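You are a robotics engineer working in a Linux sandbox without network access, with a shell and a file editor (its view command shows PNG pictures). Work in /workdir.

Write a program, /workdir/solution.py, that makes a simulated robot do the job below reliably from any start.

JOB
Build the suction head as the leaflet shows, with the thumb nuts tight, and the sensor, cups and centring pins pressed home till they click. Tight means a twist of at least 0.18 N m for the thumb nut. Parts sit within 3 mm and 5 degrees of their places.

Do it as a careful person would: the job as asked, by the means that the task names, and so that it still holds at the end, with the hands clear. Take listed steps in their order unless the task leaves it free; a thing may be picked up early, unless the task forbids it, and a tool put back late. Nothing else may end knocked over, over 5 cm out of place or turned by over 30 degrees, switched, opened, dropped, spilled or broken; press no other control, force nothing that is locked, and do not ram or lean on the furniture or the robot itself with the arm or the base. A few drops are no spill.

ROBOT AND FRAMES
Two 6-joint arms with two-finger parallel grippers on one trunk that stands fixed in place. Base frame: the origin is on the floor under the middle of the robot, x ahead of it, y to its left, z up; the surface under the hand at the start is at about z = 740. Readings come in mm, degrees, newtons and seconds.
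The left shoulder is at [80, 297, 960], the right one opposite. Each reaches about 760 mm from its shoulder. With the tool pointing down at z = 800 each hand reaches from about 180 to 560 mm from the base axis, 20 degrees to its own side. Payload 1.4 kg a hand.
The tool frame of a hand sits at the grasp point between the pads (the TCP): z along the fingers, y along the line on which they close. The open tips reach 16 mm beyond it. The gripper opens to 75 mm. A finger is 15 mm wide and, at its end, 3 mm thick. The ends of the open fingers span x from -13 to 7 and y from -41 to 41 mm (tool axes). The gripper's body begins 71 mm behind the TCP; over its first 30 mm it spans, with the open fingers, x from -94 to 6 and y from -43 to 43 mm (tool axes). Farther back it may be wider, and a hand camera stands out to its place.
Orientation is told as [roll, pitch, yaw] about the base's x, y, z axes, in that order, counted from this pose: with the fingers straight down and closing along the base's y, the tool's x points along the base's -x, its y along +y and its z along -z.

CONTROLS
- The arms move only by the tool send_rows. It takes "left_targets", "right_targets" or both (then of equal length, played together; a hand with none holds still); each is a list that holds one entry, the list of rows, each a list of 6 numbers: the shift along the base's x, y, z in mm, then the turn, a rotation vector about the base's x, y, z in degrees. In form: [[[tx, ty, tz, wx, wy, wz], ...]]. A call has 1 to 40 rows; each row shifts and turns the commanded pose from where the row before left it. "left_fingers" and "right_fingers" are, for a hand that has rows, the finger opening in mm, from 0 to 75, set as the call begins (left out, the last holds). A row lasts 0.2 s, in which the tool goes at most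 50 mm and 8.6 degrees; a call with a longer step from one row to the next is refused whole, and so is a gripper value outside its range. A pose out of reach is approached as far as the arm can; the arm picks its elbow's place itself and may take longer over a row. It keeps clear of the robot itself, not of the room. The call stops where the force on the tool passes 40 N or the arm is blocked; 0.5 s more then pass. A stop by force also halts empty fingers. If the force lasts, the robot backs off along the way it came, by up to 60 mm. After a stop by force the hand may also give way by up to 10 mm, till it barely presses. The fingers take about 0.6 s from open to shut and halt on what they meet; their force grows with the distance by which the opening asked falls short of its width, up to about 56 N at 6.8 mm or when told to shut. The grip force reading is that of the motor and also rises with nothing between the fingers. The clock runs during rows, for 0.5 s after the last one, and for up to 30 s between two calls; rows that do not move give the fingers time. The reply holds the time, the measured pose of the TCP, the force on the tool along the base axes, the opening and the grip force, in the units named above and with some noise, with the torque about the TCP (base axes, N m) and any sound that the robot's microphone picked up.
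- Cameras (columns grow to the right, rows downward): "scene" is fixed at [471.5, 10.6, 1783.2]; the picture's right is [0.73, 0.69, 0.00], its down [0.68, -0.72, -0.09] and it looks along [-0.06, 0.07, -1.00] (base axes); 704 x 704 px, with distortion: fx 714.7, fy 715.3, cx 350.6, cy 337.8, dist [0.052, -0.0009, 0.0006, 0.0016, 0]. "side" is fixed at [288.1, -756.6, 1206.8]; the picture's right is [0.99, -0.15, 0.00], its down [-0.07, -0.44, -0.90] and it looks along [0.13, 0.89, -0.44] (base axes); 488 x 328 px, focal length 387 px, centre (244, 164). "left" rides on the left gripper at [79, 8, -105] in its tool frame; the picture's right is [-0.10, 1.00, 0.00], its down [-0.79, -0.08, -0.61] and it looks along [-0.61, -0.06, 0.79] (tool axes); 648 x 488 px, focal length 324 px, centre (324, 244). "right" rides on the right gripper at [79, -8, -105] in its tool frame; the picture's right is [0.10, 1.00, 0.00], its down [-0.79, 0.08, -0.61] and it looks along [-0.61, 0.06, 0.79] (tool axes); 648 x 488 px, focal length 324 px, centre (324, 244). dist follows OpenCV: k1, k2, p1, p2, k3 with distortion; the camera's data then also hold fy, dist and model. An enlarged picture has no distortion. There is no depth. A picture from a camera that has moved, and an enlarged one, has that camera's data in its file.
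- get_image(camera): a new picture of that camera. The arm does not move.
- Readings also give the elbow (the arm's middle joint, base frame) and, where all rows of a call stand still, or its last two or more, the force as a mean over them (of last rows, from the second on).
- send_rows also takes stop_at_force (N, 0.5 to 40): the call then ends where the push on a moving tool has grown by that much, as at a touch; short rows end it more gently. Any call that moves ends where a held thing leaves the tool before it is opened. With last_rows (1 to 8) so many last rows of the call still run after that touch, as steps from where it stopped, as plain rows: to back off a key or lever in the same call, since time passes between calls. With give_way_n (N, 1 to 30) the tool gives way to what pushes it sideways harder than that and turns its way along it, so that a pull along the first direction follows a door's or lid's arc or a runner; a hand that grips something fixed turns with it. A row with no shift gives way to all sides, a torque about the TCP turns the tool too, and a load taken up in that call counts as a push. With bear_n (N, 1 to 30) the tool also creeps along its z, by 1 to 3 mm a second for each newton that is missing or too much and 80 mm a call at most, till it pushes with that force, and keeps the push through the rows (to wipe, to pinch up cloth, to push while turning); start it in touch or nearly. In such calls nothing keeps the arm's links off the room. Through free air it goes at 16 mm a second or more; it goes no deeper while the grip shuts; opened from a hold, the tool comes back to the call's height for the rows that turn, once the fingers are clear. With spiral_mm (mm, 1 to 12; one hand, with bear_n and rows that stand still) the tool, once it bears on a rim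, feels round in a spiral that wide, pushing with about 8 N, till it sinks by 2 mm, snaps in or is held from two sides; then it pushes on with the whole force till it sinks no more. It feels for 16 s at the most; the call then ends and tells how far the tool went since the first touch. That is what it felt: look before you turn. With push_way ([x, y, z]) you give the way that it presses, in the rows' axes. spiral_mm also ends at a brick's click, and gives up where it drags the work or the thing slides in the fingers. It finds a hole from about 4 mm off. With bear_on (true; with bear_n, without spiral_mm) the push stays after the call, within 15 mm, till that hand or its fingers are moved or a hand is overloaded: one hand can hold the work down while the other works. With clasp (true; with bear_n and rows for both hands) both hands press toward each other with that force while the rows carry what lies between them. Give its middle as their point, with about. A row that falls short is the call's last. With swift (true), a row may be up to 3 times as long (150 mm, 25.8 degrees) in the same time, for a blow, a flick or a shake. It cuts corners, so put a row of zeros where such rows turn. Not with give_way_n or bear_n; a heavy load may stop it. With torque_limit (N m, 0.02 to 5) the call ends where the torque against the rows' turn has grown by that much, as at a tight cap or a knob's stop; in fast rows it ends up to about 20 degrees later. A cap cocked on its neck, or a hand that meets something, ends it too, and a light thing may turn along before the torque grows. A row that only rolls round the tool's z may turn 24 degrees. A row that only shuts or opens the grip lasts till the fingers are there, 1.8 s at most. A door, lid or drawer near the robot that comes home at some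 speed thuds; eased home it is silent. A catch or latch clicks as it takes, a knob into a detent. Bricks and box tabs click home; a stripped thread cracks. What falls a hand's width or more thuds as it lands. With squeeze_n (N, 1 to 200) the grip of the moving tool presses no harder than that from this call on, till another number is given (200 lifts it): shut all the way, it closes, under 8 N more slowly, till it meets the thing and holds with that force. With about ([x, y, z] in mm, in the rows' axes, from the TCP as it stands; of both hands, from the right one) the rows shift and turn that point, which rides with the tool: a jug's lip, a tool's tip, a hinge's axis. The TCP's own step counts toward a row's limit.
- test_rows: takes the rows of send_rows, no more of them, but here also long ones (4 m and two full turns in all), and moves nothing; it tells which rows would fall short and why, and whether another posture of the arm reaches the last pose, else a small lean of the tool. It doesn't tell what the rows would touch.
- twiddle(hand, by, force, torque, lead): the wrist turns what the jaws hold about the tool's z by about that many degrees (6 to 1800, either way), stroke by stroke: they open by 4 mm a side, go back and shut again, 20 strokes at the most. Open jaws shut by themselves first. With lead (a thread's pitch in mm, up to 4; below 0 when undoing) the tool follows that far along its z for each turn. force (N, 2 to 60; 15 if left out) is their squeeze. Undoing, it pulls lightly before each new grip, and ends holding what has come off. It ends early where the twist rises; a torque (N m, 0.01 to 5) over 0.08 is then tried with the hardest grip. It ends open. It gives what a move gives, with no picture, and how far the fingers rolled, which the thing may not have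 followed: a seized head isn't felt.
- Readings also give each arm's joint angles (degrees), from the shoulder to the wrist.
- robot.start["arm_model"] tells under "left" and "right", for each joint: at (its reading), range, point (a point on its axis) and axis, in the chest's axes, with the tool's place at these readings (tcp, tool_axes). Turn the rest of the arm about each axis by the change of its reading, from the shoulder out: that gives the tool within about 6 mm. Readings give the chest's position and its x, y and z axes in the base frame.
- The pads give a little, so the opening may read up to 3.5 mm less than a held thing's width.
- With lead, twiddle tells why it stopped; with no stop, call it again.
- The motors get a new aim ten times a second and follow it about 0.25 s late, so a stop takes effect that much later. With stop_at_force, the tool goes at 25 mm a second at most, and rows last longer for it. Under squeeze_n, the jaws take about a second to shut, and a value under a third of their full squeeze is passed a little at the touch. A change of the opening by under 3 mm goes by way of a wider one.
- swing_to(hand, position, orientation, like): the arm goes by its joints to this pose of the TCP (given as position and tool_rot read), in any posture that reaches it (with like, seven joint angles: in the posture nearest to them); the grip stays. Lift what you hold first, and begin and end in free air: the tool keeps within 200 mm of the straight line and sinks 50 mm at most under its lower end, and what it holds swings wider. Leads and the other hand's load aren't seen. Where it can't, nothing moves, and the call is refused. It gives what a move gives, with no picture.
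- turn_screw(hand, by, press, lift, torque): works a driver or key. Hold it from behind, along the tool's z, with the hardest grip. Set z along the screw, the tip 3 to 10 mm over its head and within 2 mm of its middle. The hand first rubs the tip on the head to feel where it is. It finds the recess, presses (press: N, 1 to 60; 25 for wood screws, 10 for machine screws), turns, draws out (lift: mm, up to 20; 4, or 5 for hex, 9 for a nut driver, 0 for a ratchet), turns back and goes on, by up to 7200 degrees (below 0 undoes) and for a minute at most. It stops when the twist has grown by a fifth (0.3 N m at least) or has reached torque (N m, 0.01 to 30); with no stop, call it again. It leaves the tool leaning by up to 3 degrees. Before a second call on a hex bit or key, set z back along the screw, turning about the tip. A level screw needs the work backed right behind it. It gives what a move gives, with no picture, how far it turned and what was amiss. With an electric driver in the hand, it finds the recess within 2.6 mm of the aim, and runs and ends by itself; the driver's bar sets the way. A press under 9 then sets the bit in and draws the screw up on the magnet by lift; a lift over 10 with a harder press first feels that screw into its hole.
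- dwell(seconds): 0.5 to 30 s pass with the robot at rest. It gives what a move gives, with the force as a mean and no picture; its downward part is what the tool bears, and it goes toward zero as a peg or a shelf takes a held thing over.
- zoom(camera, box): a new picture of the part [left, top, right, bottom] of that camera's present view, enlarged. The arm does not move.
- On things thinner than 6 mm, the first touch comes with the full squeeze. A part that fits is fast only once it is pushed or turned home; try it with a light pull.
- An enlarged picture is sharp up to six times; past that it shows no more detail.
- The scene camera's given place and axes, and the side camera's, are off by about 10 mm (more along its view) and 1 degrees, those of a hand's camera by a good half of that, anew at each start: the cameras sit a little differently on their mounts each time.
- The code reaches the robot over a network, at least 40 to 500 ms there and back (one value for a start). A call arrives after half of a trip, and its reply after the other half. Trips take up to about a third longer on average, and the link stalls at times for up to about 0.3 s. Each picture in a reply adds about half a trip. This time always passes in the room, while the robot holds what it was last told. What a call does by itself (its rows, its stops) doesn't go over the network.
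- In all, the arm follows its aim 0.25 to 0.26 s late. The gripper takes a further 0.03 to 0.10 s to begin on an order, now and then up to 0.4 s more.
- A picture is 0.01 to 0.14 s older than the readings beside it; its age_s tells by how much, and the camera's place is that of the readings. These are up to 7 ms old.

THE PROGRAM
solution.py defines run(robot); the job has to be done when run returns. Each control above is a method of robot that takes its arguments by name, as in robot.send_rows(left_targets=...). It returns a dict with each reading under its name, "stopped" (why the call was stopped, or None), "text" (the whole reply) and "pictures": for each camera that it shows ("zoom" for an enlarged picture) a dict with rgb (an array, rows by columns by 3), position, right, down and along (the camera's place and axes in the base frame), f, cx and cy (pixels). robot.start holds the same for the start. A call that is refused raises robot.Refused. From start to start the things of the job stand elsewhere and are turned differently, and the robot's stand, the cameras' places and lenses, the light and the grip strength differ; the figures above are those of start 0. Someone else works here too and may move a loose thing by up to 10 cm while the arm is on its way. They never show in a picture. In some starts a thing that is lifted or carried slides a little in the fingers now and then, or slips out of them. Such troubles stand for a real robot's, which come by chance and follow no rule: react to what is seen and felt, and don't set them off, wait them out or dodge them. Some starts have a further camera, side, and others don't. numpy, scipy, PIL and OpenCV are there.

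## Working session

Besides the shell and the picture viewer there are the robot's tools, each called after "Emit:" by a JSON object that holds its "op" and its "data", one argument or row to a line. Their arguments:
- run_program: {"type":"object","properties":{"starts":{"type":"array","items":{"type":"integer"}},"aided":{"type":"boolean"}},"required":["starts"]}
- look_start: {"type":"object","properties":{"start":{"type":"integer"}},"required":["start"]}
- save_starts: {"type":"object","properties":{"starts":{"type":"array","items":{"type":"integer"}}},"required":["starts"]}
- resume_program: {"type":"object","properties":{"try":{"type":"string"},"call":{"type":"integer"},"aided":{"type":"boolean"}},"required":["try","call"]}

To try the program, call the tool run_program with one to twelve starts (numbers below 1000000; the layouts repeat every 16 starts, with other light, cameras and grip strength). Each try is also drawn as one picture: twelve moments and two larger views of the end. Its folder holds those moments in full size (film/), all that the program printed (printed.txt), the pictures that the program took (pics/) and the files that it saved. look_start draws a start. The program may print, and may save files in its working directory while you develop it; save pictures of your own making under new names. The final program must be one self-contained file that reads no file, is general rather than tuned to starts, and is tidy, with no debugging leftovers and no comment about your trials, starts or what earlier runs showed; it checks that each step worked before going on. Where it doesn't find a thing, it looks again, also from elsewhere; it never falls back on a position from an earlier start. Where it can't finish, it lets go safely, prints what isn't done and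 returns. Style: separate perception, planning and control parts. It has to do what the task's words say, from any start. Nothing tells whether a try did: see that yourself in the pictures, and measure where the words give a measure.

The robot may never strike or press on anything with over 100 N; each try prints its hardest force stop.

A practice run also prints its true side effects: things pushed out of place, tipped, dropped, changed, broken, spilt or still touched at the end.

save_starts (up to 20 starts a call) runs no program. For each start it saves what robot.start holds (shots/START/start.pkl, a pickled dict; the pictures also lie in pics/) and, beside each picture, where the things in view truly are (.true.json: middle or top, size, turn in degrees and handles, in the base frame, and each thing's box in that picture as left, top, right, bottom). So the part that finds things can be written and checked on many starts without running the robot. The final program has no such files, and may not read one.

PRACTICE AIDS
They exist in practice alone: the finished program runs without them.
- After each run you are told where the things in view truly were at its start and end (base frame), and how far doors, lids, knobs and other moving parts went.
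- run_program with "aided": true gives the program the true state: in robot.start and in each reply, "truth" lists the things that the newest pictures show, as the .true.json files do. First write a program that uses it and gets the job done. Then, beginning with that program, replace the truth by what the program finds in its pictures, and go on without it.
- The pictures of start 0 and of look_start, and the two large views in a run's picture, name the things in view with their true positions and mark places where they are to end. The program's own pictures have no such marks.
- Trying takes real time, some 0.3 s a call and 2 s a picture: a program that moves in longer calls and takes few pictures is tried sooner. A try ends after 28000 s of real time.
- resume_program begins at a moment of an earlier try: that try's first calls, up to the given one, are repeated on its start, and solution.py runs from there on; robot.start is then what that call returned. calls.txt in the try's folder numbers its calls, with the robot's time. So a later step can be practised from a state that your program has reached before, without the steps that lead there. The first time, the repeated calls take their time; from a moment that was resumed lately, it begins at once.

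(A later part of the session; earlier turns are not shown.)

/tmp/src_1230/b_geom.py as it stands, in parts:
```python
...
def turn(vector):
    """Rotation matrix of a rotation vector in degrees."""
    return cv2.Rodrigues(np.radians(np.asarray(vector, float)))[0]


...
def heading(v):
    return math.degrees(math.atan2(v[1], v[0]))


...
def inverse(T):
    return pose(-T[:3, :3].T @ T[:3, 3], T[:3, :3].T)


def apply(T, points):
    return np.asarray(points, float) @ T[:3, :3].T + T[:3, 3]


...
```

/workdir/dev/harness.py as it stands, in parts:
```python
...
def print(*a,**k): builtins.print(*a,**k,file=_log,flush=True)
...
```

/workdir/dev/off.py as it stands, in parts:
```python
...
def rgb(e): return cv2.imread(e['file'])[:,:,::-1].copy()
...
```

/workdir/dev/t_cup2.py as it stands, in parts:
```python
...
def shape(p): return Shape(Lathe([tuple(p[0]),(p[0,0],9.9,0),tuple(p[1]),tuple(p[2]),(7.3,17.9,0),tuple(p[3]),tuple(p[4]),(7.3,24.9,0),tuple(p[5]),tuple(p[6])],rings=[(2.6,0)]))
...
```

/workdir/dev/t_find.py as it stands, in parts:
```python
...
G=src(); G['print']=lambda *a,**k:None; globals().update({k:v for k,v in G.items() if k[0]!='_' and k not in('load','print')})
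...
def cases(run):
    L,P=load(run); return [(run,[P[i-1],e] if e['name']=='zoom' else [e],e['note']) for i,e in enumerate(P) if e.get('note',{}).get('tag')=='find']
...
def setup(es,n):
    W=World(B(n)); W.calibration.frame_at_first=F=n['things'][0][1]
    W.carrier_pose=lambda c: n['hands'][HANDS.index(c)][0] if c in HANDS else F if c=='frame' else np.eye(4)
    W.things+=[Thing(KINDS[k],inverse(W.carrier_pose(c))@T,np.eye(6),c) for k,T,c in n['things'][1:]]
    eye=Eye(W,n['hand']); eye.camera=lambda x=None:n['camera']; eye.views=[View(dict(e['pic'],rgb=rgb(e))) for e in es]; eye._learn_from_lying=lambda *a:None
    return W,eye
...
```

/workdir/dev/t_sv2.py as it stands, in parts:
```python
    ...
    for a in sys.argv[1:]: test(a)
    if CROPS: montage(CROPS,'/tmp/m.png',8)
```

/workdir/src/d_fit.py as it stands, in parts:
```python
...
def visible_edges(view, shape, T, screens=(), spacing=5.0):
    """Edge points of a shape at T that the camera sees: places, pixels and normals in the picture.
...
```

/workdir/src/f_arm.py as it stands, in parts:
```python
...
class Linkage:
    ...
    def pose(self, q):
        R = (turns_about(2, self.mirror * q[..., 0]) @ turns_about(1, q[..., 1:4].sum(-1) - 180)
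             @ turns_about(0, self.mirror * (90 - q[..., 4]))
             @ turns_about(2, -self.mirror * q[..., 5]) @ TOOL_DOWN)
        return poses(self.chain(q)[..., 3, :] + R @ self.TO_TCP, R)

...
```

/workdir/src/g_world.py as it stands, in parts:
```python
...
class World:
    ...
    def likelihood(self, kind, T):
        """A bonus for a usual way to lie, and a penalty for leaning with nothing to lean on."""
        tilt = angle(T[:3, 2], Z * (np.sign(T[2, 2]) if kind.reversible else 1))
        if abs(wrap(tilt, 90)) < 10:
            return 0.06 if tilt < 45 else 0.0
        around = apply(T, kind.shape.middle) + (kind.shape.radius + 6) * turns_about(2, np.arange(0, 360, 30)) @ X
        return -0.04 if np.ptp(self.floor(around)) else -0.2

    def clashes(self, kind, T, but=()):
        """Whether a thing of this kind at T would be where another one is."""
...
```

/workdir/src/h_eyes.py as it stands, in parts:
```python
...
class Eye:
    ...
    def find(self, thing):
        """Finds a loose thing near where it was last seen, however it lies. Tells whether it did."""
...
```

```bash
cd /workdir && cat src/m_control.py src/n_skills.py
```

```text
# ======================================================================================
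# Control: moving one arm
# ======================================================================================

STILL = [0.0] * 6
FULL_SQUEEZE = 200


class Trouble(Exception):
    """A step did not work. The job takes stock and tries again."""


class Blocked(Trouble):
    """The arm was stopped by what it met."""


class Lost(Trouble):
    """A part has left the fingers."""


class Arm:
    """Drives one arm by its joints.

    Friction keeps each joint short of its aim by a lag, so the aim is led ahead by that much.
    Where a joint then stops is partly chance, and once at rest it takes a larger lead to break it
    loose. The joints are springs, so the arm pushes by aiming beyond what it touches.
    """

    LAG = np.array([0.23, 0.7, 0.48, 0.42, 0.32, 0.37])
    SCATTER = np.array([0.09, 0.15, 0.25, 0.28, 0.13, 0.13])
    BREAKAWAY = np.array([0.5, 1.2, 1.1, 1.2, 0.7, 0.7])
    STIFFNESS = np.array([80.0, 80, 80, 10, 10, 10])

    def __init__(self, planner, hand):
        self.planner, self.world, self.body, self.hand = planner, planner.world, planner.world.body, hand
        self.calibration, self.links = self.world.calibration, self.world.calibration.links[hand]
        self.eye = Eye(self.world, hand)
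        self.aim, self.leads = self.q, np.array([-self.LAG, self.LAG])
        self.shut, self.held_width, self.sounds = False, None, ""

    @property
    def q(self):
        return self.body.joints(self.hand)

    @property
    def tool(self):
        return self.world.carrier_pose(self.hand)

    @property
    def opening(self):
        return self.body.opening(self.hand)

    def joints(self, tools):
        """The joints for a pose or an array of poses."""
        q = self.calibration.joints(self.hand, tools)
        if self.links.slack(q).min() < 0:
            self.planner.avoid(self.hand, tools.reshape(-1, 4, 4)[self.links.slack(q).argmin()])
            raise Trouble("a pose is out of reach")
        return q

    def act(self, control, **arguments):
        """Makes a call that may move this arm."""
        before = self.q
        reply = self.body.call(control, **arguments)
        self.calibration.arm_moved(self.hand, np.abs(self.q - before).max())
        self.sounds += str(reply.get("heard") or "")
        return reply

    def send(self, rows, opening=None, **options):
        options[self.hand + "_targets"] = [[[float(v) for v in row] for row in rows]]
        if opening is not None:
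            options[self.hand + "_fingers"] = float(np.clip(opening, 0, WIDE_OPEN))
        stopped = self.act("send_rows", **options)["stopped"]
        if self.held_width and self.opening < self.held_width - 4:
            self.held_width = None
            self.relax()
            raise Lost("the part has left the fingers")
        if stopped:
            self.relax()
            raise Blocked(stopped)

    def grip(self, squeeze=FULL_SQUEEZE):
        """Shuts the fingers. Gives their opening."""
        self.shut = True
        self.send([STILL], 0, squeeze_n=squeeze)
        return self.opening

    def release(self, opening):
        self.shut, self.held_width = False, None
        self.send([STILL], opening)

    def rows_to(self, aims, pace):
        """Rows that lead the aim through these joint sets, at most `pace` mm a row."""
        marks = np.vstack([self.aim, aims])
        T = self.links.pose(marks)
        steps = np.array([step_between(a, b) for a, b in zip(T, T[1:])])
        lengths = np.maximum(np.linalg.norm(steps[:, :3], axis=1) / pace,
                             np.linalg.norm(steps[:, 3:], axis=1) / (pace / 5.5))
        along = np.r_[0, np.cumsum(lengths + 1e-9)]
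        count = int(along[-1]) + 1
        weights = np.r_[0.5, np.ones(count - 1), 0.5, 0.2] if count > 1 else np.array([0.7, 0.3])
        at = np.r_[0, np.cumsum(weights)] / weights.sum() * along[-1]
        T = self.links.pose(np.array([np.interp(at, along, column) for column in marks.T]).T)
        return [step_between(a, b) for a, b in zip(T, T[1:])]

    def play(self, rows, aim, free, opening=None, **options):
        """Sends rows that end at this aim. Tells whether they ran; in free air they have to."""
        try:
            for first in range(0, len(rows), 40):
                self.send(rows[first:first + 40], opening, **options)
        except Blocked:
            if free:
                raise
            return False
        self.aim = aim
        return True

    def follow(self, path, pace=44.0, opening=None, free=True, **options):
        """Moves through joint sets that lie close together. In free air, it checks that it arrives."""
        lead, last, aims = self.aim - self.neutral(self.q), self.q, []
        for q, neutral in zip(path, self.neutral(path)):
            lead = np.clip(lead + 8 * (q - last), *self.leads)
            aims.append(self.links.within_range(neutral + lead))
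            last = q
        ran = self.play(self.rows_to(np.array(aims), pace) + [STILL], aims[-1], free, opening, **options)
        print('   go', ((self.q - last) * 100).round(), (lead * 100).round(), step_between(self.links.pose(last), self.links.pose(self.q))[:3])  # DEV
        off = np.abs(self.q - last).max()
        if free and off > 1.3:
            print('  resync', ((self.q - last) * 100).round())  # DEV
            self.relax()
            if off > 3:
                self.planner.avoid(self.hand, self.calibration.tool(self.hand, last))
                raise Blocked("the arm fell short")
        elif free:
            led = np.array([lead <= self.leads[0], lead >= self.leads[1]])
            self.leads = np.clip(self.leads + 0.12 * led * np.clip(last - self.q, -0.5, 0.5),
                                 [-1.7 * self.LAG, 0.4 * self.LAG], [-0.4 * self.LAG, 1.7 * self.LAG])
        return ran

    def travel(self, q, opening=None):
        """Goes to a joint set over all things. The fingers keep their opening till they are clear."""
        up, onward = self.planner.path(self.hand, self.q, q, {self.opening, opening or self.opening})
        if opening and abs(opening - self.opening) > 3 and len(up) > 1:
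            self.follow(up)
            up = up[:0]
        self.follow(np.vstack([up, onward]), opening=opening)

    def move(self, q, pace=20.0, **options):
        """Goes straight to a joint set."""
        return self.follow(self.planner.line(self.hand, self.q, q), pace, **options)

    def rise(self, height, pace=20.0):
        self.move(self.planner.above(self.hand, self.q, height), pace)

    def set_aim(self, *aims):
        """Gives the joints these aims one after the other, with a row each if they are near."""
        marks, aims = [self.aim], self.links.within_range(aims)
        for aim in aims:
            marks += list(np.linspace(marks[-1], aim, int(np.abs(aim - marks[-1]).max() / 2.5) + 2)[1:])
        T = self.links.pose(np.array(marks))
        return self.play([step_between(a, b) for a, b in zip(T, T[1:])] + [STILL], aims[-1], free=False)

    def relax(self):
        """Sets the aim to where the arm is, so that it no longer pushes."""
        self.aim = self.q
        self.act("swing_to", hand=self.hand, position=self.body.readings[self.hand + "_position"],
                 orientation=self.body.readings[self.hand + "_tool_rot"])

    def levers(self, point, q=None):
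        """How far a point of the tool moves, and the tool turns, for a degree of each joint."""
        q = self.q if q is None else q
        tools = self.calibration.tool(self.hand, q[..., None, :] + np.vstack([np.zeros(6), np.eye(6) / 100]))
        places = tools[..., :3, :3] @ point + tools[..., :3, 3]
        spins = tools[..., 1:, :3, :3] @ tools[..., :1, :3, :3].swapaxes(-1, -2)
        steps = [places[..., 1:, :] - places[..., :1, :], np.degrees(spins[..., (2, 0, 1), (1, 2, 0)])]
        return 100 * np.concatenate(steps, -1).swapaxes(-1, -2)

    def spring(self, point, force, torque=(0, 0, 0), q=None):
        """By how much the joints give way to a force at a point of the tool, and a torque."""
        work = np.r_[np.array(force) / 1000, np.radians(torque)] @ self.levers(point, q)
        return np.degrees(np.degrees(work) / self.STIFFNESS)

    def neutral(self, q):
        """The aim with which the arm just bears its load at these joints."""
        load = self.world.load(self.hand)
        if load is None:
            return q
        return q + self.spring(apply(load.local, load.kind.shape.middle), load.kind.weight * Z, q=q)

    def bearing(self, point, force, torque=(0, 0, 0), q=None):
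        """The aim with which a point of the tool bears on something like this."""
        lead = self.spring(point, force, torque)
        return self.neutral(self.q if q is None else q) + lead + np.clip(2 * lead, *self.leads)

    def ease(self):
        """Stops pushing."""
        self.set_aim(self.neutral(self.q))

    def trim(self, points, goals, way, tolerance, tries):
        """Puts points of the tool on parallel lines. Gives how far off they stay.

        Each try moves those joints with which it is likely to end nearest, after a run-up.
        """
        across, bias = np.linalg.svd(way[None])[2][1:], np.zeros(6)
        for attempt in range(tries + 1):
            q, miss = self.q, ((goals - apply(self.tool, points)) @ across.T).ravel()
            worst = np.linalg.norm(miss.reshape(-1, 2), axis=1).max()
            if worst < tolerance * (1 + 0.15 * attempt) or attempt == tries:
                return worst
            levers, plans = np.vstack([across @ self.levers(point)[:3] for point in points]), []
            for base, *wrist in list(itertools.product((0, 1), repeat=4))[1:]:
                used = levers * (base, 0, 0, *wrist)
                need = np.linalg.solve(used.T @ used + 0.04 * np.eye(6), used.T @ miss)
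                plans.append((np.sum((miss - used @ need) ** 2) + 0.6 * np.sum((used * self.SCATTER) ** 2)
                              + 0.04 * need @ need + 10 * max(0.5 - self.links.slack(q + need), 0),
                              need.clip(-3, 3)))
            need = min(plans, key=lambda plan: plan[0])[1]
            side = np.sign(need)
            rest = self.neutral(q) + np.abs(side) * bias
            back = rest - side * (self.BREAKAWAY + 0.25) * (np.abs(need) + self.LAG < self.BREAKAWAY + 0.15)
            aim = rest + need + side * self.LAG
            self.set_aim(back, back, aim, aim)
            bias += 0.55 * np.abs(side) * np.clip(q + need - self.q, -0.7, 0.7)
            print('   trim', miss.round(2), (need * 100).round(), ((self.q - q) * 100).round())  # DEV

    def dip(self, point, depth):
        """Lowers a point of the tool by the shoulder alone, or raises it; no other joint slips then."""
        degrees = depth / -self.levers(point)[2, 1]
        lead, rest = self.leads[int(degrees > 0), 1], self.neutral(self.q)
        self.set_aim(*[rest + np.eye(6)[1] * (lead + share * degrees) for share in (0, 0.5, 0.85, 1)])
# ======================================================================================
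# Control: setting a held part on its seat
# ======================================================================================

class Astray(Trouble):
    """Something is not where it was seen."""


class Fitting:
    """The work of one arm at one seat, with the part in its fingers."""

    HOVER, GAP = 14.0, 5.0
    SLIP = spread_of([2.0, 0.5, 2.0], [2, 6, 2])
    CREEP = spread_of([0.15, 0.1, 0.15], 0.3)

    def __init__(self, arm, seat, part):
        self.arm, self.world, self.seat, self.part = arm, arm.world, seat, part

    def home(self):
        """The pose that the part is to have."""
        return alike(self.part.kind, self.world.pose(self.seat.base) @ self.seat.local, self.world.pose(self.part))

    def joints_at(self, height):
        """The joints with which the part is so high over its seat."""
        return self.arm.joints(shifted(self.home(), height * Z) @ inverse(self.part.local))

    def tip(self):
        """The middle of the points at which the part meets its mate, in the tool frame."""
        return apply(self.part.local, self.seat.points.mean(0))

    def misses(self):
        """How far each of those points is from its place."""
        return apply(self.world.pose(self.part), self.seat.points) - apply(self.home(), self.seat.points)

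    def aside(self):
        return np.linalg.norm(self.misses()[:, :2], axis=1).max()

    def height(self):
        return self.misses()[:, 2].max()

    def look(self, slack):
        """Finds the mate and the held part in one picture."""
        eye, world, base = self.arm.eye, self.world, self.seat.base
        eye.look(apply(self.arm.tool, self.tip()) + 6 * Z, 32 + np.ptp(self.seat.points) / 2)
        if not eye.learn_from_frame():
            raise Astray("the frame is not where it was")
        if base is not world.frame and not eye.sight(base, spread_of([0.4, 0.4, 0.1], 0.1)):
            raise Astray("the %s is not where it was" % base.kind.name)
        pivots = [nudged(self.part.local, np.r_[0, 0, 0, degrees * Y], 6 * Z) for degrees in range(-48, 49, 8)]
        seen = eye.sight(self.part, slack) or eye.sight(self.part, 9 * self.SLIP, pivots)
        overlay(eye, [self.part, world.frame, base], 'seat')  # DEV
        if not seen:
            raise Trouble("the %s does not show in the fingers" % self.part.kind.name)
        print('  misses', self.misses().round(2).tolist(), 'tilt', round(angle(self.world.pose(self.part)[:3, 2], self.home()[:3, 2]), 1))  # DEV

    def approach(self, tool):
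        """Brings the part over its seat. Tells whether it still sits in the fingers as it did."""
        self.arm.travel(self.arm.joints(shifted(tool, (self.seat.depth + self.HOVER) * Z)))
        before = max(self.part.local @ self.part.kind.turns(360), key=lambda T: self.arm.tool[2] @ T[:, 2])
        self.part.local = before
        self.look(self.SLIP)
        slip = step_between(before, self.part.local, 6 * Z)
        return np.linalg.norm(slip[:3]) < 6 and angle(before[:3, 2], self.part.local[:3, 2]) < 7

    def aim_at_mouth(self, offset):
        """Aims the part at the mouth of its mate from just above, and dips it in."""
        arm, mouth = self.arm, self.seat.depth
        clear = self.misses()[:, 2].min() - mouth
        if not self.GAP - 2 < clear < self.GAP + 4:
            arm.dip(self.tip(), clear - self.GAP - 0.5)
        goals = apply(self.home(), self.seat.points) + (mouth - 0.3) * Z + offset * (1, 1, 0)
        off = arm.trim(apply(self.part.local, self.seat.points), goals, unit(arm.levers(self.tip())[:3, 1]), 0.55, 6)
        arm.dip(self.tip(), self.height() - mouth + 2.5)
        print('  dipped', round(off, 2), (self.misses() - mouth * Z).round(2).tolist())  # DEV

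    def on_mate(self):
        """Looks whether the part is past the mouth of its mate, though it may have slid in the fingers."""
        self.world.calibration.frame_disturbed(0.4, 0.2)
        self.look(self.SLIP / 4)
        return self.clicked() or self.height() < self.seat.depth - 3.5 and self.aside() < 3.5

    def takes(self):
        """Pushes the part on from the mouth. Tells whether it goes."""
        mouth = self.seat.depth
        self.arm.move(self.joints_at(mouth - 7), 5, free=False)
        print('  pushed', (self.misses() - mouth * Z).round(2).tolist())  # DEV
        if self.height() > mouth - 4:
            self.wiggle(1.5, 1.0)
            print('  wiggled', (self.misses() - mouth * Z).round(2).tolist())  # DEV
        elif len(self.seat.points) == 1 and self.aside() < 3:
            return True
        if self.on_mate():
            return True
        if abs(self.height() - mouth) < 3.5 and self.aside() < 4:
            highest = self.seat.points[self.misses()[:, 2].argmax()]
            self.world.touches(self.part, highest, self.home()[2, 3] + mouth - 0.3)
        return False

    def enter(self):
        """Gets the part's underside past the mouth of its mate. If it misses, it aims a little aside."""
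        arm, hover = self.arm, self.seat.depth + self.GAP + 2
        toward = unit((arm.eye.camera()[:3, 3] - self.home()[:3, 3]) * (1, 1, 0)) * (1 + 0.6 * self.seat.failures)
        for offset in (0 * Z, 0 * Z, toward, -toward, 0.7 * np.cross(toward, Z), 0.7 * np.cross(Z, toward)):
            arm.move(self.joints_at(hover), 8)
            self.look(self.CREEP)
            self.aim_at_mouth(offset)
            if self.takes():
                return
            arm.ease()
            arm.rise(max(hover - self.misses()[:, 2].min(), 2), 8)
        arm.planner.avoid(arm.hand, arm.tool)
        self.seat.failures = (self.seat.failures + 1) % 3
        raise Trouble("the %s does not go onto its seat" % self.part.kind.name)

    def wiggle(self, force, sideways):
        """Bears on the part while pushing it to and fro in several directions."""
        arm, twist = self.arm, 0.1 * sideways * np.ptp(self.seat.points) / 200
        pushes = [(side * sideways * turn(yaw * Z) @ X - force * Z, side * sense * twist * Z)
                  for yaw, sense in ((0, 1), (90, -1), (45, -1), (135, 1)) for side in (1, 1, -1, -1)]
        arm.set_aim(*[arm.bearing(self.tip(), *push) for push in pushes], arm.bearing(self.tip(), -force * Z))

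    def slide_home(self):
        """Lowers the part along its mate as far as it goes easily, in short steps while it may catch."""
        catches = 0
        while self.height() > 1.0 and catches < (1 if self.seat.snap else 5) and not self.clicked():
            before = self.height()
            goal = max(before - (8 if before > self.seat.depth - 22 or catches else 45), -2.5)
            self.arm.move(self.joints_at(goal), 12, free=False)
            print('  slid', self.misses().round(1).tolist(), self.arm.sounds)  # DEV
            if self.height() > max(1.0, before - 0.45 * (before - goal)):
                catches += 1
                if not self.seat.snap:
                    self.wiggle(0.6 + 0.4 * catches, 1.0 + 0.3 * catches)
                    print('  wiggled', self.misses().round(1).tolist())  # DEV
                    if catches in (2, 4) and not self.on_mate() and self.height() > 1.0:
                        self.arm.ease()
                        self.arm.rise(self.seat.depth + self.GAP - self.misses()[:, 2].min(), 10)
                        raise Trouble("the %s sits askew" % self.part.kind.name)

    def clicked(self):
        """Whether the part was heard to snap in, and not to pop out again."""
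        return self.seat.snap and max(map(self.arm.sounds.rfind, ("snap", "click"))) > self.arm.sounds.rfind("pop")

    def press(self):
        """Presses the part down till it clicks."""
        for force in (6, 11, 17, 24):
            if not self.clicked() and self.aside() < 5:
                self.arm.set_aim(self.arm.bearing(self.tip(), -force * Z, q=self.joints_at(max(self.height() - 5, 0))))
                print('  pressed', force, self.misses().round(1).tolist(), self.arm.body.readings[self.arm.hand + '_wrist_force'], self.arm.sounds)  # DEV

    def holds(self):
        """Tries the part with a light pull."""
        low = self.height()
        self.arm.move(self.joints_at(low + 7), 5, free=False)
        print('  pulled', round(self.height() - low, 2), self.arm.sounds, self.arm.body.readings[self.arm.hand + '_wrist_force'])  # DEV
        return self.height() < low + 3.5

    def push_home(self):
        """Takes the part all the way down. One that should click and does not may be fast already."""
        self.seat.pushes += 1
        self.slide_home()
        if self.seat.snap:
            self.press()
            self.seat.fast = self.clicked() or self.height() < 2 and self.holds()
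            if not self.seat.fast:
                self.slide_home()
                self.press()
                self.seat.fast = self.clicked()

    def engaged(self):
        """Whether the part may be on its mate."""
        return self.clicked() or (self.height() < self.seat.depth + (-2.5 if self.arm.held_width else 30)
                                  and self.aside() < 8)

    def let_go(self, opening):
        """Leaves the part where it is."""
        self.arm.set_aim(self.arm.q)
        self.world.hand_over(self.part, "frame")
        self.seat.part = self.part
        self.world.calibration.frame_disturbed(1.0, 0.5)
        self.arm.release(opening)


def inspect(arm, seat):
    """Looks for the part on a seat from where the arm is. Gives how high it sits; None if it isn't there."""
    world, kind, part = arm.world, seat.kind, seat.part
    home = alike(kind, seat.base.local @ seat.local, part.local)
    height = float(np.clip(part.local[2, 3] - home[2, 3], 0, seat.depth))
    arm.eye.look(apply(world.pose(world.frame) @ home, kind.shape.middle) + height * Z, kind.shape.radius + 15)
    if not arm.eye.learn_from_frame([part]):
        raise Astray("the frame is not where it was")
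    part.local, part.doubt = shifted(home, height * Z), spread_of([0.5, 0.5, 1.5 + height / 2], [1.5, 1.5, 0.5])
    seen = arm.eye.sight(part, 0 * part.doubt, [shifted(home, up * Z) for up in np.arange(0, seat.depth, 4)])
    overlay(arm.eye, [part, world.frame], 'done')  # DEV
    heights = apply(part.local, kind.shape.middle + seat.points) - apply(home, kind.shape.middle + seat.points)
    print('  inspect', seen, heights.round(2).tolist(), 'tilt', round(angle(part.local[:3, 2], home[:3, 2]), 1))  # DEV
    return heights[:, 2].max() if seen else None
```

```bash
cd /workdir && cat src/o_nuts.py dev/harness.py dev/t_find.py
```

```text
# ======================================================================================
# Control: the thumb nuts
# ======================================================================================

PITCH = 1.25


def swivel(arm, axis, degrees, rise, press=0.0, pace=44.0, **options):
    """Turns the tool clockwise about an upright axis while it rises so far. Tells whether the rows ran."""
    step = np.r_[rise * Z, -degrees * Z]
    tools = np.array([nudged(arm.tool, share * step, axis) for share in np.linspace(0, 1, int(abs(degrees) / 3) + 2)])
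    return arm.follow(arm.joints(pose(-press * Z) @ tools[1:]), pace, **options)


class Threading(Fitting):
    """Starts a held nut on its stud."""

    def takes(self):
        """Turns the nut on the tip of the stud, and tries it with a light pull."""
        arm, axis = self.arm, self.home()[:3, 3]
        arm.move(self.joints_at(self.seat.depth - 6), 5, free=False)
        print('  pushed', (self.misses() - self.seat.depth * Z).round(2).tolist(), arm.sounds)  # DEV
        degrees = arm.planner.room_to_turn(arm.hand, axis, self.part)
        swivel(arm, axis, degrees, 0, 3.0, 30, free=False)
        print('  turned', degrees, (self.misses() - self.seat.depth * Z).round(2).tolist(), arm.sounds)  # DEV
        if self.holds():
            return True
        arm.rise(4, 8)
        swivel(arm, axis, -degrees, 0)
        return False

    def push_home(self):
        """The rest of the way is not pushed but turned."""


class Screwing:
    """Runs a nut that has caught on its stud down, stroke by stroke, and tightens it.

    The strokes are made with a light squeeze, so that the pads slip before the frame turns.
    """

    SQUEEZE, OPENING = 15, 39.0
    STALL, TWIST = 0.25, 0.75

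    def __init__(self, arm, seat, first, degrees):
        self.arm, self.world, self.seat, self.nut, self.degrees = arm, arm.world, seat, seat.part, degrees
        self.grip = shifted(first, -self.axis())

    def axis(self):
        return self.world.pose(self.nut)[:3, 3]

    def height(self):
        return self.nut.local[2, 3] - self.seat.local[2, 3]

    def look(self):
        self.world.calibration.frame_disturbed(1.0, 0.5)
        height = inspect(self.arm, self.seat)
        if height is None:
            raise Astray("the thumb nut does not show on its stud")
        self.nut.local = shifted(self.seat.local, max(height, 0) * Z)

    def take_hold(self, squeeze):
        """Shuts the fingers on the nut. Gives the point of its axis between them, in the tool frame."""
        if not 21 < self.arm.grip(squeeze) < 28:
            raise Astray("the fingers did not get the thumb nut")
        return apply(inverse(self.arm.tool), self.axis() + 13 * Z) * (1, 0, 1)

    def let_go(self):
        self.arm.ease()
        self.arm.release(self.OPENING)

    def turned(self):
        """How far the tool is from the beginning of a stroke, clockwise."""
        return wrap(heading(self.grip[:3, 1]) - heading(self.arm.tool[:3, 1]) - 90) + 90

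    def swing_back(self):
        first, turned = shifted(self.grip, self.axis()), self.turned()
        self.arm.follow(self.arm.joints(np.array([nudged(first, np.r_[0, 0, 0, -degrees * Z], self.axis())
                                                  for degrees in np.linspace(turned, 0, int(abs(turned) / 3) + 2)])))

    def stroke(self, press):
        """Turns the nut once, and comes back. Gives how far it went, and whether it stalled."""
        centre, begun = self.take_hold(self.SQUEEZE), self.turned()
        ran = swivel(self.arm, apply(self.arm.tool, centre), self.degrees, -PITCH * self.degrees / 360, press,
                     free=False, torque_limit=self.STALL)
        degrees, stalled = self.turned() - begun, not ran or np.abs(self.arm.aim - self.arm.q)[4:].max() > 1.4
        print(' stroke', round(degrees), ran, ((self.arm.aim - self.arm.q) * 10).round(), round(self.height(), 2), self.arm.sounds, self.arm.body.readings['time_s'])  # DEV
        self.let_go()
        self.nut.local = shifted(self.nut.local, -min(PITCH * degrees / 360, self.height()) * Z)
        self.swing_back()
        return degrees, stalled

    def tighten(self):
        """Leans on the nut with a twist well over what is asked. Tells whether it bore that twice."""
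        centre, borne = self.take_hold(FULL_SQUEEZE), 0
        for _ in range(6):
            before = self.turned()
            self.arm.set_aim(self.arm.bearing(centre, 0 * Z, -self.TWIST * Z))
            borne = borne + 1 if self.turned() - before < 2.0 else 0
            print(' tighten', round(self.turned() - before, 2), ((self.arm.aim - self.arm.q) * 10).round(), self.arm.body.readings[self.arm.hand + '_ft_torque'], self.arm.sounds)  # DEV
            if borne == 2:
                break
        self.let_go()
        return borne == 2

    def run(self):
        """Turns the nut till it is tight. It watches whether the nut comes down as it should."""
        self.arm.move(self.arm.joints(shifted(self.grip, self.axis())), 12)
        seen, since, idle = self.height(), 0, 0
        while idle < 5:
            degrees, stalled = self.stroke(1.5 if idle or self.height() > 6.5 else 0)
            since += degrees
            if stalled or since > 500 or self.height() < 0.1:
                self.look()
                if self.height() < (3.2 if stalled else 0.3):
                    if self.tighten():
                        return
                    self.swing_back()
                idle = 0 if seen - self.height() > 0.5 else idle + 1
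                seen, since = min(seen, self.height()), 0
        raise Trouble("the thumb nut does not go down")


# ---------------- development harness ----------------
import pickle, time, os, sys, traceback
np.set_printoptions(suppress=True,linewidth=200,precision=1)
class Logged:
    def __init__(s,robot,n=0,verbose=1):
        s.robot=robot; s.start=robot.start; s.Refused=robot.Refused; s.log=[]; s.n=n; s.verbose=verbose
    def __getattr__(s,name):
        if name.startswith('__') or name=='robot': raise AttributeError(name)
        def call(**kw):
            try: r=getattr(s.robot,name)(**kw)
            except s.Refused as e: print('REFUSED',name,e); raise
            s.n+=1
            s.log.append(dict(name=name,kw=kw,n=s.n,r={k:v for k,v in r.items() if k not in('pictures','text')},pics={c:{k:v for k,v in p.items() if k!='rgb'} for c,p in r['pictures'].items()}))
            extra=[l for l in r['text'].split('\n') if not l.startswith(('left_','right_','time_s','chest','truth')) and 'joints allow' not in l] if not r['pictures'] else []
            if extra and s.verbose: print('  #%d %s t=%s'%(s.n,name,r.get('time_s')),' | '.join(extra)[:400])
            return r
        return call
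    def save(s): pickle.dump(s.log,open('log.pkl','wb'))
def overlay(eye,things,name):
    v=eye.views[-1]; im=v.rgb[:,:,::-1].copy(); B=inverse(eye.camera()); R=eye.world.body.robot
    for t in set(things):
        for u in visible_edges(v,t.kind.shape,B@eye.world.pose(t),eye.world.screens(eye.camera(),[t]),7)[1].round().astype(int): im[u[1]:u[1]+2,u[0]:u[0]+2]=(0,255,255) if t is things[0] else (255,0,255)
    cv2.imwrite('o%04d%s.jpg'%(R.n,name),im,[1,85]); print('  pic',R.n,name)
    R.log[-1]['note']=dict(tag=name,hand=eye.hand,camera=eye.camera(),things=[(t.kind.name,eye.world.pose(t),t.carrier) for t in eye.world.things],which=eye.world.things.index(things[0]),hands=[(eye.world.carrier_pose(h),eye.world.body.opening(h)) for h in HANDS])
import builtins
_log=open('log.txt','w') if 'runs' in os.getcwd() else sys.stdout
def print(*a,**k): builtins.print(*a,**k,file=_log,flush=True)
def say(*a): builtins.print(*a); print(*a)
def guarded(f,R):
    try: f()
    except Exception as e: print(traceback.format_exc()); say('EXC',repr(e)[:150])
    finally: R.save(); say('cpu %.0f calls %d'%(time.process_time(),R.n))
KINDS={k.name:k for k in (FRAME,SENSOR_TRAY,PIN_TRAY,SENSOR,BLOCK,SLEEVE,RAIL,NUT,CUP,PIN)}
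def report(J,e):
    print(traceback.format_exc() if not isinstance(e,Trouble) else '',end=''); say('TROUBLE',J.robot.n,repr(e)[:110])
def survey_overlay(J,v):
    W=J.world; im=v.rgb[:,:,::-1].copy(); B=inverse(J.survey.camera)
    for t in W.things:
        for u in visible_edges(v,t.kind.shape,B@W.pose(t),[Placed(o.kind.shape,B@W.pose(o)) for o in W.things if o is not t and np.linalg.norm((W.pose(o)-W.pose(t))[:2,3])<160],6)[1].round().astype(int): im[u[1]:u[1]+2,u[0]:u[0]+2]=(0,255,255)
    cv2.imwrite('o%04dsurvey.jpg'%J.robot.n,im,[1,85]); print('SURVEY',J.robot.n,len(W.things),W.calibration.frame()[:3,3],sorted((round(t.score,2),t.kind.name) for t in W.things if t.carrier=='table' and hasattr(t,'score'))[:2])
def checkpoint(J):
    W=J.world; c=W.calibration; ix=lambda t: W.things.index(t) if t in W.things else None; seats=J.seats
    d=dict(n=J.robot.n,x=c.x,P=c.P,first=c.frame_at_first,things=[(t.kind.name,t.local,t.doubt,t.carrier) for t in W.things],ground=None if W.ground is None else np.float32(W.ground),top=W.table_top,camera=J.survey.camera,
      arms={h:(a.aim,a.leads,a.held_width,a.shut) for h,a in J.arms.items()},cal=J.calibrated,stale=(J.frame_stale,J.things_stale,J.legs_in_hand),fail=J.planner.failures,seats=[(ix(s.part),s.done,s.fast,s.pushes) for s in seats],
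      route=J.route and J.route.part.carrier in HANDS and J.route.part in W.things and (ix(J.route.part),seats.index(J.route.seat)),scene={k:(np.zeros_like(v) if k=='rgb' else v) for k,v in J.robot.start['pictures']['scene'].items()})
    import gzip; pickle.dump(d,gzip.open('ck%04d.pkl'%J.robot.n,'wb',1)); print('CK',J.robot.n)
    if J.robot.n>J.saved+150: J.saved=J.robot.n; J.robot.save()
def restore(J,f):
    import gzip; d=pickle.load(gzip.open(f)); W=J.world; c=W.calibration; J.robot.n=d['n']
    c.x,c.P,c.frame_at_first=d['x'],d['P'],d['first']; W.things=[W.frame]+[Thing(KINDS[k],l,o,ca) for k,l,o,ca in d['things'][1:]]
    W.ground,W.table_top,J.survey.camera,J.calibrated,(J.frame_stale,J.things_stale,J.legs_in_hand),J.planner.failures=np.float64(d['ground']),d['top'],d['camera'],d['cal'],d['stale'],d['fail']
    for h,a in J.arms.items(): a.aim,a.leads,a.held_width,a.shut=d['arms'][h]
    J.robot.start=dict(J.robot.start,pictures=dict(scene=d['scene']))
    def steps():
        seats=[]
        for step in leaflet_steps(W.frame):
            for s,(k,*more) in zip(step,d['seats'][len(seats):]): s.part=None if k is None else W.things[k]; s.done,s.fast,s.pushes=more
            seats+=step
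            if d['route'] and J.route is None and d['route'][1]<len(seats): J.route=Route(J.planner,W.things[d['route'][0]],seats[d['route'][1]])
            yield step
    return steps()
Job.saved=0
def run(robot):
    R=Logged(robot); J=Job(R); J.seats=[]
    guarded(J.run,R); say('END',sum(s.done for s in J.seats),'of 20, t',J.world.body.readings['time_s'])
def resume(robot,ck,keep=lambda k,s:s):
    R=Logged(robot); J=Job(R); J.seats=[]; steps=restore(J,ck); real=Arm.relax; left=[2]
    def relax(a):
        if left[0]: left[0]-=1
        else: real(a)
    Arm.relax=relax
    guarded(lambda:J.fill_steps(keep(k,s) for k,s in enumerate(steps)),R); say('END',sum(s.done for s in J.seats),'of 20, t',J.world.body.readings['time_s'])
from off import *
import time,os
np.set_printoptions(suppress=True,linewidth=200,precision=1)
G=src(); G['print']=lambda *a,**k:None; globals().update({k:v for k,v in G.items() if k[0]!='_' and k not in('load','print')})
KINDS={k.name:k for k in (FRAME,SENSOR_TRAY,PIN_TRAY,SENSOR,BLOCK,SLEEVE,RAIL,NUT,CUP,PIN)}
def cases(run):
    L,P=load(run); return [(run,[P[i-1],e] if e['name']=='zoom' else [e],e['note']) for i,e in enumerate(P) if e.get('note',{}).get('tag')=='find']
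class B:
    def __init__(s,n): s.n=n
    def opening(s,h): return s.n['hands'][HANDS.index(h)][1]
def setup(es,n):
    W=World(B(n)); W.calibration.frame_at_first=F=n['things'][0][1]
    W.carrier_pose=lambda c: n['hands'][HANDS.index(c)][0] if c in HANDS else F if c=='frame' else np.eye(4)
    W.things+=[Thing(KINDS[k],inverse(W.carrier_pose(c))@T,np.eye(6),c) for k,T,c in n['things'][1:]]
    eye=Eye(W,n['hand']); eye.camera=lambda x=None:n['camera']; eye.views=[View(dict(e['pic'],rgb=rgb(e))) for e in es]; eye._learn_from_lying=lambda *a:None
    return W,eye
if __name__=='__main__':
  rng=np.random.default_rng(0); crops=[]; stat={}
  for run,es,n in [c for r in sys.argv[2:] for c in cases(r)[:(8 if r=='020_start86' else 99)]]:
    W,eye=setup(es,n); th=W.things[n['which']]; T0=th.local; k=th.kind; mid=apply(T0,k.shape.middle); R=turn(heading(T0[:3,0])*Z)
    th.local=pose(mid+rng.normal(size=3)*(4,4,0)-R@k.shape.middle,R); t=time.process_time(); ok=eye.find(th); t=time.process_time()-t
    d=np.linalg.norm(apply(th.local,k.shape.middle)-mid); a=angle(alike(k,th.local,T0)[:3,2],T0[:3,2])
    if ok: stat.setdefault(k.name,[]).append((*eye.last[:2],t,eye.last[0]-max(sorted(eye.last[2])[:-1],default=0)))
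    if not ok or d>2.5 or a>6:
        print(run[-2:],es[-1]['n'],k.name,ok,round(d,1),round(a),'tilt',round(angle(th.local[:3,2],Z)),ok and np.round(eye.last[:2],2).tolist(),ok and np.array(eye.last[2]).tolist())
        v=eye.views[-1]; im=v.rgb[:,:,::-1].copy()
        for u in visible_edges(v,k.shape,inverse(n['camera'])@th.local,(),7)[1].round().astype(int): im[u[1]:u[1]+2,u[0]:u[0]+2]=(0,255,255)
        im=cv2.resize(im,(390,294)); cv2.putText(im,'%s %d %s'%(run[-2:],es[-1]['n'],ok),(3,14),0,.5,(255,255,255)); crops.append(im)
  for k,v in stat.items(): v=np.array(v); print(k,len(v),'merit',np.percentile(v[:,0],[0,50]).round(2).tolist(),'support',np.percentile(v[:,1],[0,50]).round(2).tolist(),'margin %.2f'%v[:,3].min(),'cpu %.1f'%v[:,2].mean())
  if crops: montage(crops,sys.argv[1],4)
```

```bash
cd /workdir/dev && cat > t_f1.py <<'E'
from t_find import *
import builtins
G['print']=builtins.print
run,call=sys.argv[1],int(sys.argv[2])
for r,es,n in cases(run):
    if es[-1]['n']==call:
        for jit in ((0,0,0),(3,-3,0)):
            W,eye=setup(es,n); th=W.things[n['which']]; T0=th.local; k=th.kind
            print('logged',T0[:3,3],T0[:3,2].round(2).tolist(),'clash',W.clashes(k,T0,[th]),'lik',W.likelihood(k,T0))
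            mid=apply(T0,k.shape.middle); R=turn(heading(T0[:3,0])*Z)
            if any(jit): th.local=pose(mid+jit-R@k.shape.middle,R)
            print(eye.find(th))
        for t in W.things:
            if np.linalg.norm(W.pose(t)[:2,3]-T0[:2,3])<170: print(t.kind.name,W.pose(t)[:3,3],apply(inverse(W.pose(t)),mid))
        ims=[]
        for v in eye.views:
            im=v.rgb[:,:,::-1].copy()
            for t in W.things:
              for u in visible_edges(v,t.kind.shape,inverse(n['camera'])@(T0 if t is th else W.pose(t)),(),7)[1].round().astype(int): im[u[1]:u[1]+2,u[0]:u[0]+2]=(0,255,255)
            ims.append(im)
        cv2.imwrite('/tmp/m.png',np.hstack(ims))
E
python3 t_f1.py 020_start84 86
```

```text
logged [503.6 464.5 757.8] [-0.0, -1.0, 0.08] clash False lik 0.0
  find spacer sleeve 0.83 246 [(0.76, 91)] was 85 off [  0.   17.2 -12.9]
True
logged [503.6 464.5 757.8] [-0.0, -1.0, 0.08] clash False lik 0.0
  find spacer sleeve 0.83 253 [(0.77, 90)] was 0 off [-3.1 16.5 -9.9]
True
pin tray [396.2 361.3 739.7] [107.6  80.4  20.5]
centring pin [396.  391.1 751.5] [107.6  50.8   9.1]
thumb nut [542.1 471.2 739.6] [-38.6 -29.   20. ]
thumb nut [577.4 424.3 739.6] [-73.9  17.9  19.9]
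spacer sleeve [591.7 337.1 739.9] [-88.2 105.1  20. ]
spacer sleeve [392.5 478.7 749.2] [  1.8 111.5  36.5]
spacer sleeve [503.5 478.  749.8] [-9.9  1.2 35.8]
spacer sleeve [465.3 356.5 752.5] [93.8  1.4  8.2]
```

View /tmp/m.png

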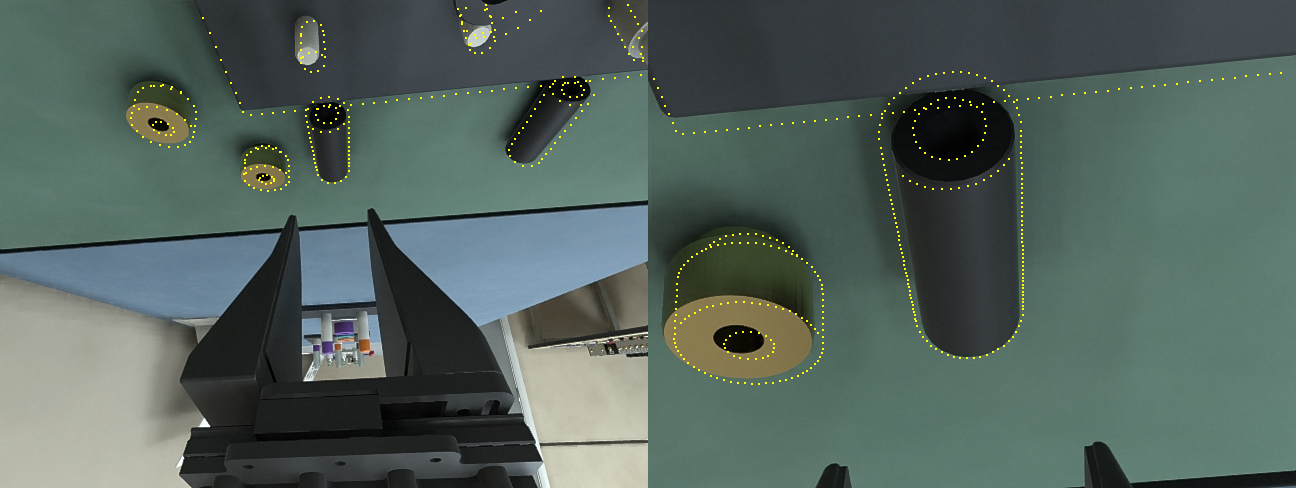

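```bash
cd /workdir/dev && cat t_sv2.py; ls ../runs; nproc
```

```text
"""survey on stored overviews: python3 t_sv2.py run[:call] ..."""
from off import *
import time,gzip,os
np.set_printoptions(precision=1,suppress=True,linewidth=200)
G=src(); G['print']=lambda *a,**k:None; globals().update({k:v for k,v in G.items() if k[0]!='_' and k not in('load','print')})
KINDS={k.name:k for k in (FRAME,SENSOR_TRAY,PIN_TRAY,SENSOR,BLOCK,SLEEVE,RAIL,NUT,CUP,PIN)}
NAME={'tray sensor':'sensor','suction head frame':'frame'}
def truth(s):
    j=json.load(open(glob.glob(f'/workdir/shots/{s%16}/pics/*scene.true.json')[0])); return j if isinstance(j,list) else j['things']
def tiles(run,n=None):
    L,P=load(run); Zs=[e for e in P if e['name']=='zoom' and e['cam']=='scene']
    if run[:3]!='007':
        n=n or min(int(f[-14:-10]) for f in glob.glob(f'/workdir/runs/{run}/o*survey.jpg')); Zs=[e for e in Zs if n-9<e['n']<=n]
    return [dict(e['pic'],rgb=rgb(e)) for e in Zs]
def survey(arg):
    run,*n=arg.split(':'); n=int(n[0]) if n else None; W=World(None); S=Survey(W); v=Overview(tiles(run,n))
    if n:
        ck=max(f for f in glob.glob(f'/workdir/runs/{run}/ck*.pkl') if int(f[-8:-4])<n); d=pickle.load(gzip.open(ck)); c=W.calibration
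        c.x,c.P,c.frame_at_first,S.camera=d['x'],d['P'],d['first'],d['camera']; W.things+=[Thing(KINDS[k],l,o,ca) for k,l,o,ca in d['things'][1:] if ca=='frame']
    S.find_frame(v); S.find_loose_things(v); return W,S,v,n,int(run.split('start')[1])
CROPS=[]
def test(arg):
    t=time.time(); W,S,v,n,s=survey(arg); t=time.time()-t; out=[0]; miss=[]; A=np.eye(4)
    if not n:
        tr=truth(s); F=[x for x in tr if x['name']=='suction head frame'][0]; A=pose(F['centre'][:2]+[740],turn(F['yaw']*Z))@inverse(W.calibration.frame())
        for x in tr:
            nm=NAME.get(x['name'],x['name']); c=[np.linalg.norm(apply(A@W.pose(th),th.kind.shape.middle)[:2]-x['centre'][:2]) for th in W.things if th.kind.name==nm]
            if c: out.append(min(c)); miss+=[x['centre']]*int(out[-1]>7)
    lo=[t for t in W.things if hasattr(t,'score')]
    print(arg,'%.0fs'%t,'n',len(W.things),'err',np.sort(out)[-2:],'low',sorted((float(round(th.score,2)),th.kind.name[-6:]) for th in lo)[:2],'odd',[(th.kind.name[-4:],round(angle(th.local[:3,2],Z))) for th in lo if angle(th.local[:3,2],Z)>30])
    im=v.rgb[:,:,::-1].copy(); B=inverse(S.camera)
    for th in lo:
        for u in visible_edges(v,th.kind.shape,B@W.pose(th),(),4)[1].round().astype(int): im[u[1],u[0]]=(0,255,255)
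    for p in [apply(W.pose(th),th.kind.shape.middle) for th in lo if th.score<1.05 and not th.kind.deck]+[apply(inverse(A),c) for c in miss]:
        u,w=v.project(apply(B,p)).astype(int); c=cv2.resize(np.pad(im,((50,50),(50,50),(0,0)))[w:w+100,u:u+100],None,fx=2,fy=2,interpolation=cv2.INTER_CUBIC); cv2.putText(c,arg[9:],(3,14),0,.5,(255,255,255)); CROPS.append(c)
    if not n: pickle.dump(dict(things=[(t.kind.name,t.local,t.doubt,t.carrier) for t in W.things],first=W.calibration.frame_at_first,ground=W.ground,top=W.table_top),open(f'/tmp/lay{s%16}.pkl','wb'))
if __name__=='__main__':
    for a in sys.argv[1:]: test(a)
    if CROPS: montage(CROPS,'/tmp/m.png',8)
002_start0
003_start0
004_start0
004_start14
004_start15
005_start0
006_start0
006_start3
007_start17
007_start19
007_start20
007_start21
007_start22
007_start23
007_start24
007_start27
007_start28
007_start29
007_start30
007_start31
008_start0
009_start0
010_start0
011_start16
011_start32
011_start48
011_start64
012_start16
012_start32
012_start48
012_start64
013_start1
013_start13
013_start3
013_start6
014_start16
014_start18
014_start19
015_start16
015_start18
015_start19
016_start16
016_start18
016_start19
017_start19
018_start19
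019_start19
020_start80
020_start81
020_start82
020_start83
020_start84
020_start85
020_start86
020_start87
020_start88
020_start89
2
```

```bash
cd /workdir/dev && (python3 t_sv2.py 007_start17 007_start19 007_start27 007_start28 007_start29 007_start30 007_start31 020_start80 020_start82 > /tmp/a.txt; cp /tmp/m.png /tmp/m1.png) & cd /workdir/dev; sleep 20; python3 t_sv2.py 007_start23 020_start84 020_start85 020_start86 020_start87 020_start88 020_start89 > /tmp/b.txt; cp /tmp/m.png /tmp/m2.png; wait; cat /tmp/a.txt /tmp/b.txt; cd /workdir; python3 -c "
import cv2,numpy as np
a,b=cv2.imread('/tmp/m1.png'),cv2.imread('/tmp/m2.png'); w=max(a.shape[1],b.shape[1])
cv2.imwrite('/tmp/m.png',np.vstack([np.pad(x,((0,0),(0,w-x.shape[1]),(0,0))) for x in (a,b)]))"
```

```text
007_start17 14s n 23 err [3.5 3.6] low [(1.01, 'p rail'), (1.02, 'n tray')] odd []
007_start19 15s n 23 err [1.6 1.6] low [(1.05, 'r tray'), (1.12, 'n tray')] odd []
007_start27 18s n 23 err [1.8 1.9] low [(1.09, 'n tray'), (1.11, 'mb nut')] odd [(' nut', 134), (' nut', 136), ('eeve', 90)]
007_start28 17s n 23 err [2.3 2.6] low [(1.1, 'r tray'), (1.11, 'n tray')] odd [('eeve', 89)]
007_start29 16s n 23 err [3.  3.2] low [(1.1, 'n tray'), (1.12, 'p rail')] odd []
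007_start30 19s n 23 err [ 4.8 61.7] low [(0.91, 'mb nut'), (0.97, 'sleeve')] odd [(' cup', 88), (' nut', 90), (' nut', 80)]
007_start31 12s n 23 err [2.9 6.5] low [(0.91, 'p rail'), (0.94, 'n tray')] odd [(' cup', 89), (' nut', 35)]
020_start80 10s n 23 err [2.2 2.3] low [(0.9, 'r tray'), (1.08, 'n tray')] odd []
020_start82 9s n 23 err [3.2 3.3] low [(1.08, 'p rail'), (1.1, 'r tray')] odd []
007_start23 19s n 23 err [ 10.1 137.6] low [(0.95, ' block'), (1.05, 'r tray')] odd [('lock', 90), (' cup', 179), (' nut', 89), ('eeve', 93)]
020_start84 17s n 23 err [2.9 3.7] low [(1.1, 'r tray'), (1.13, 'n tray')] odd [(' cup', 179), ('eeve', 91), ('eeve', 90)]
020_start85 16s n 23 err [1.7 1.7] low [(1.02, 'n tray'), (1.06, 'r tray')] odd [('eeve', 90)]
020_start86 14s n 23 err [1.4 1.8] low [(1.05, 'n tray'), (1.09, ' block')] odd []
020_start87 10s n 23 err [3.1 4.1] low [(1.01, 'n tray'), (1.04, 'r tray')] odd [(' cup', 179), (' nut', 31), ('eeve', 68)]
020_start88 8s n 23 err [1.5 1.6] low [(1.1, 'n tray'), (1.11, 'r tray')] odd [(' cup', 179)]
020_start89 11s n 23 err [1.9 1.9] low [(1.03, 'r tray'), (1.06, ' block')] odd []
```

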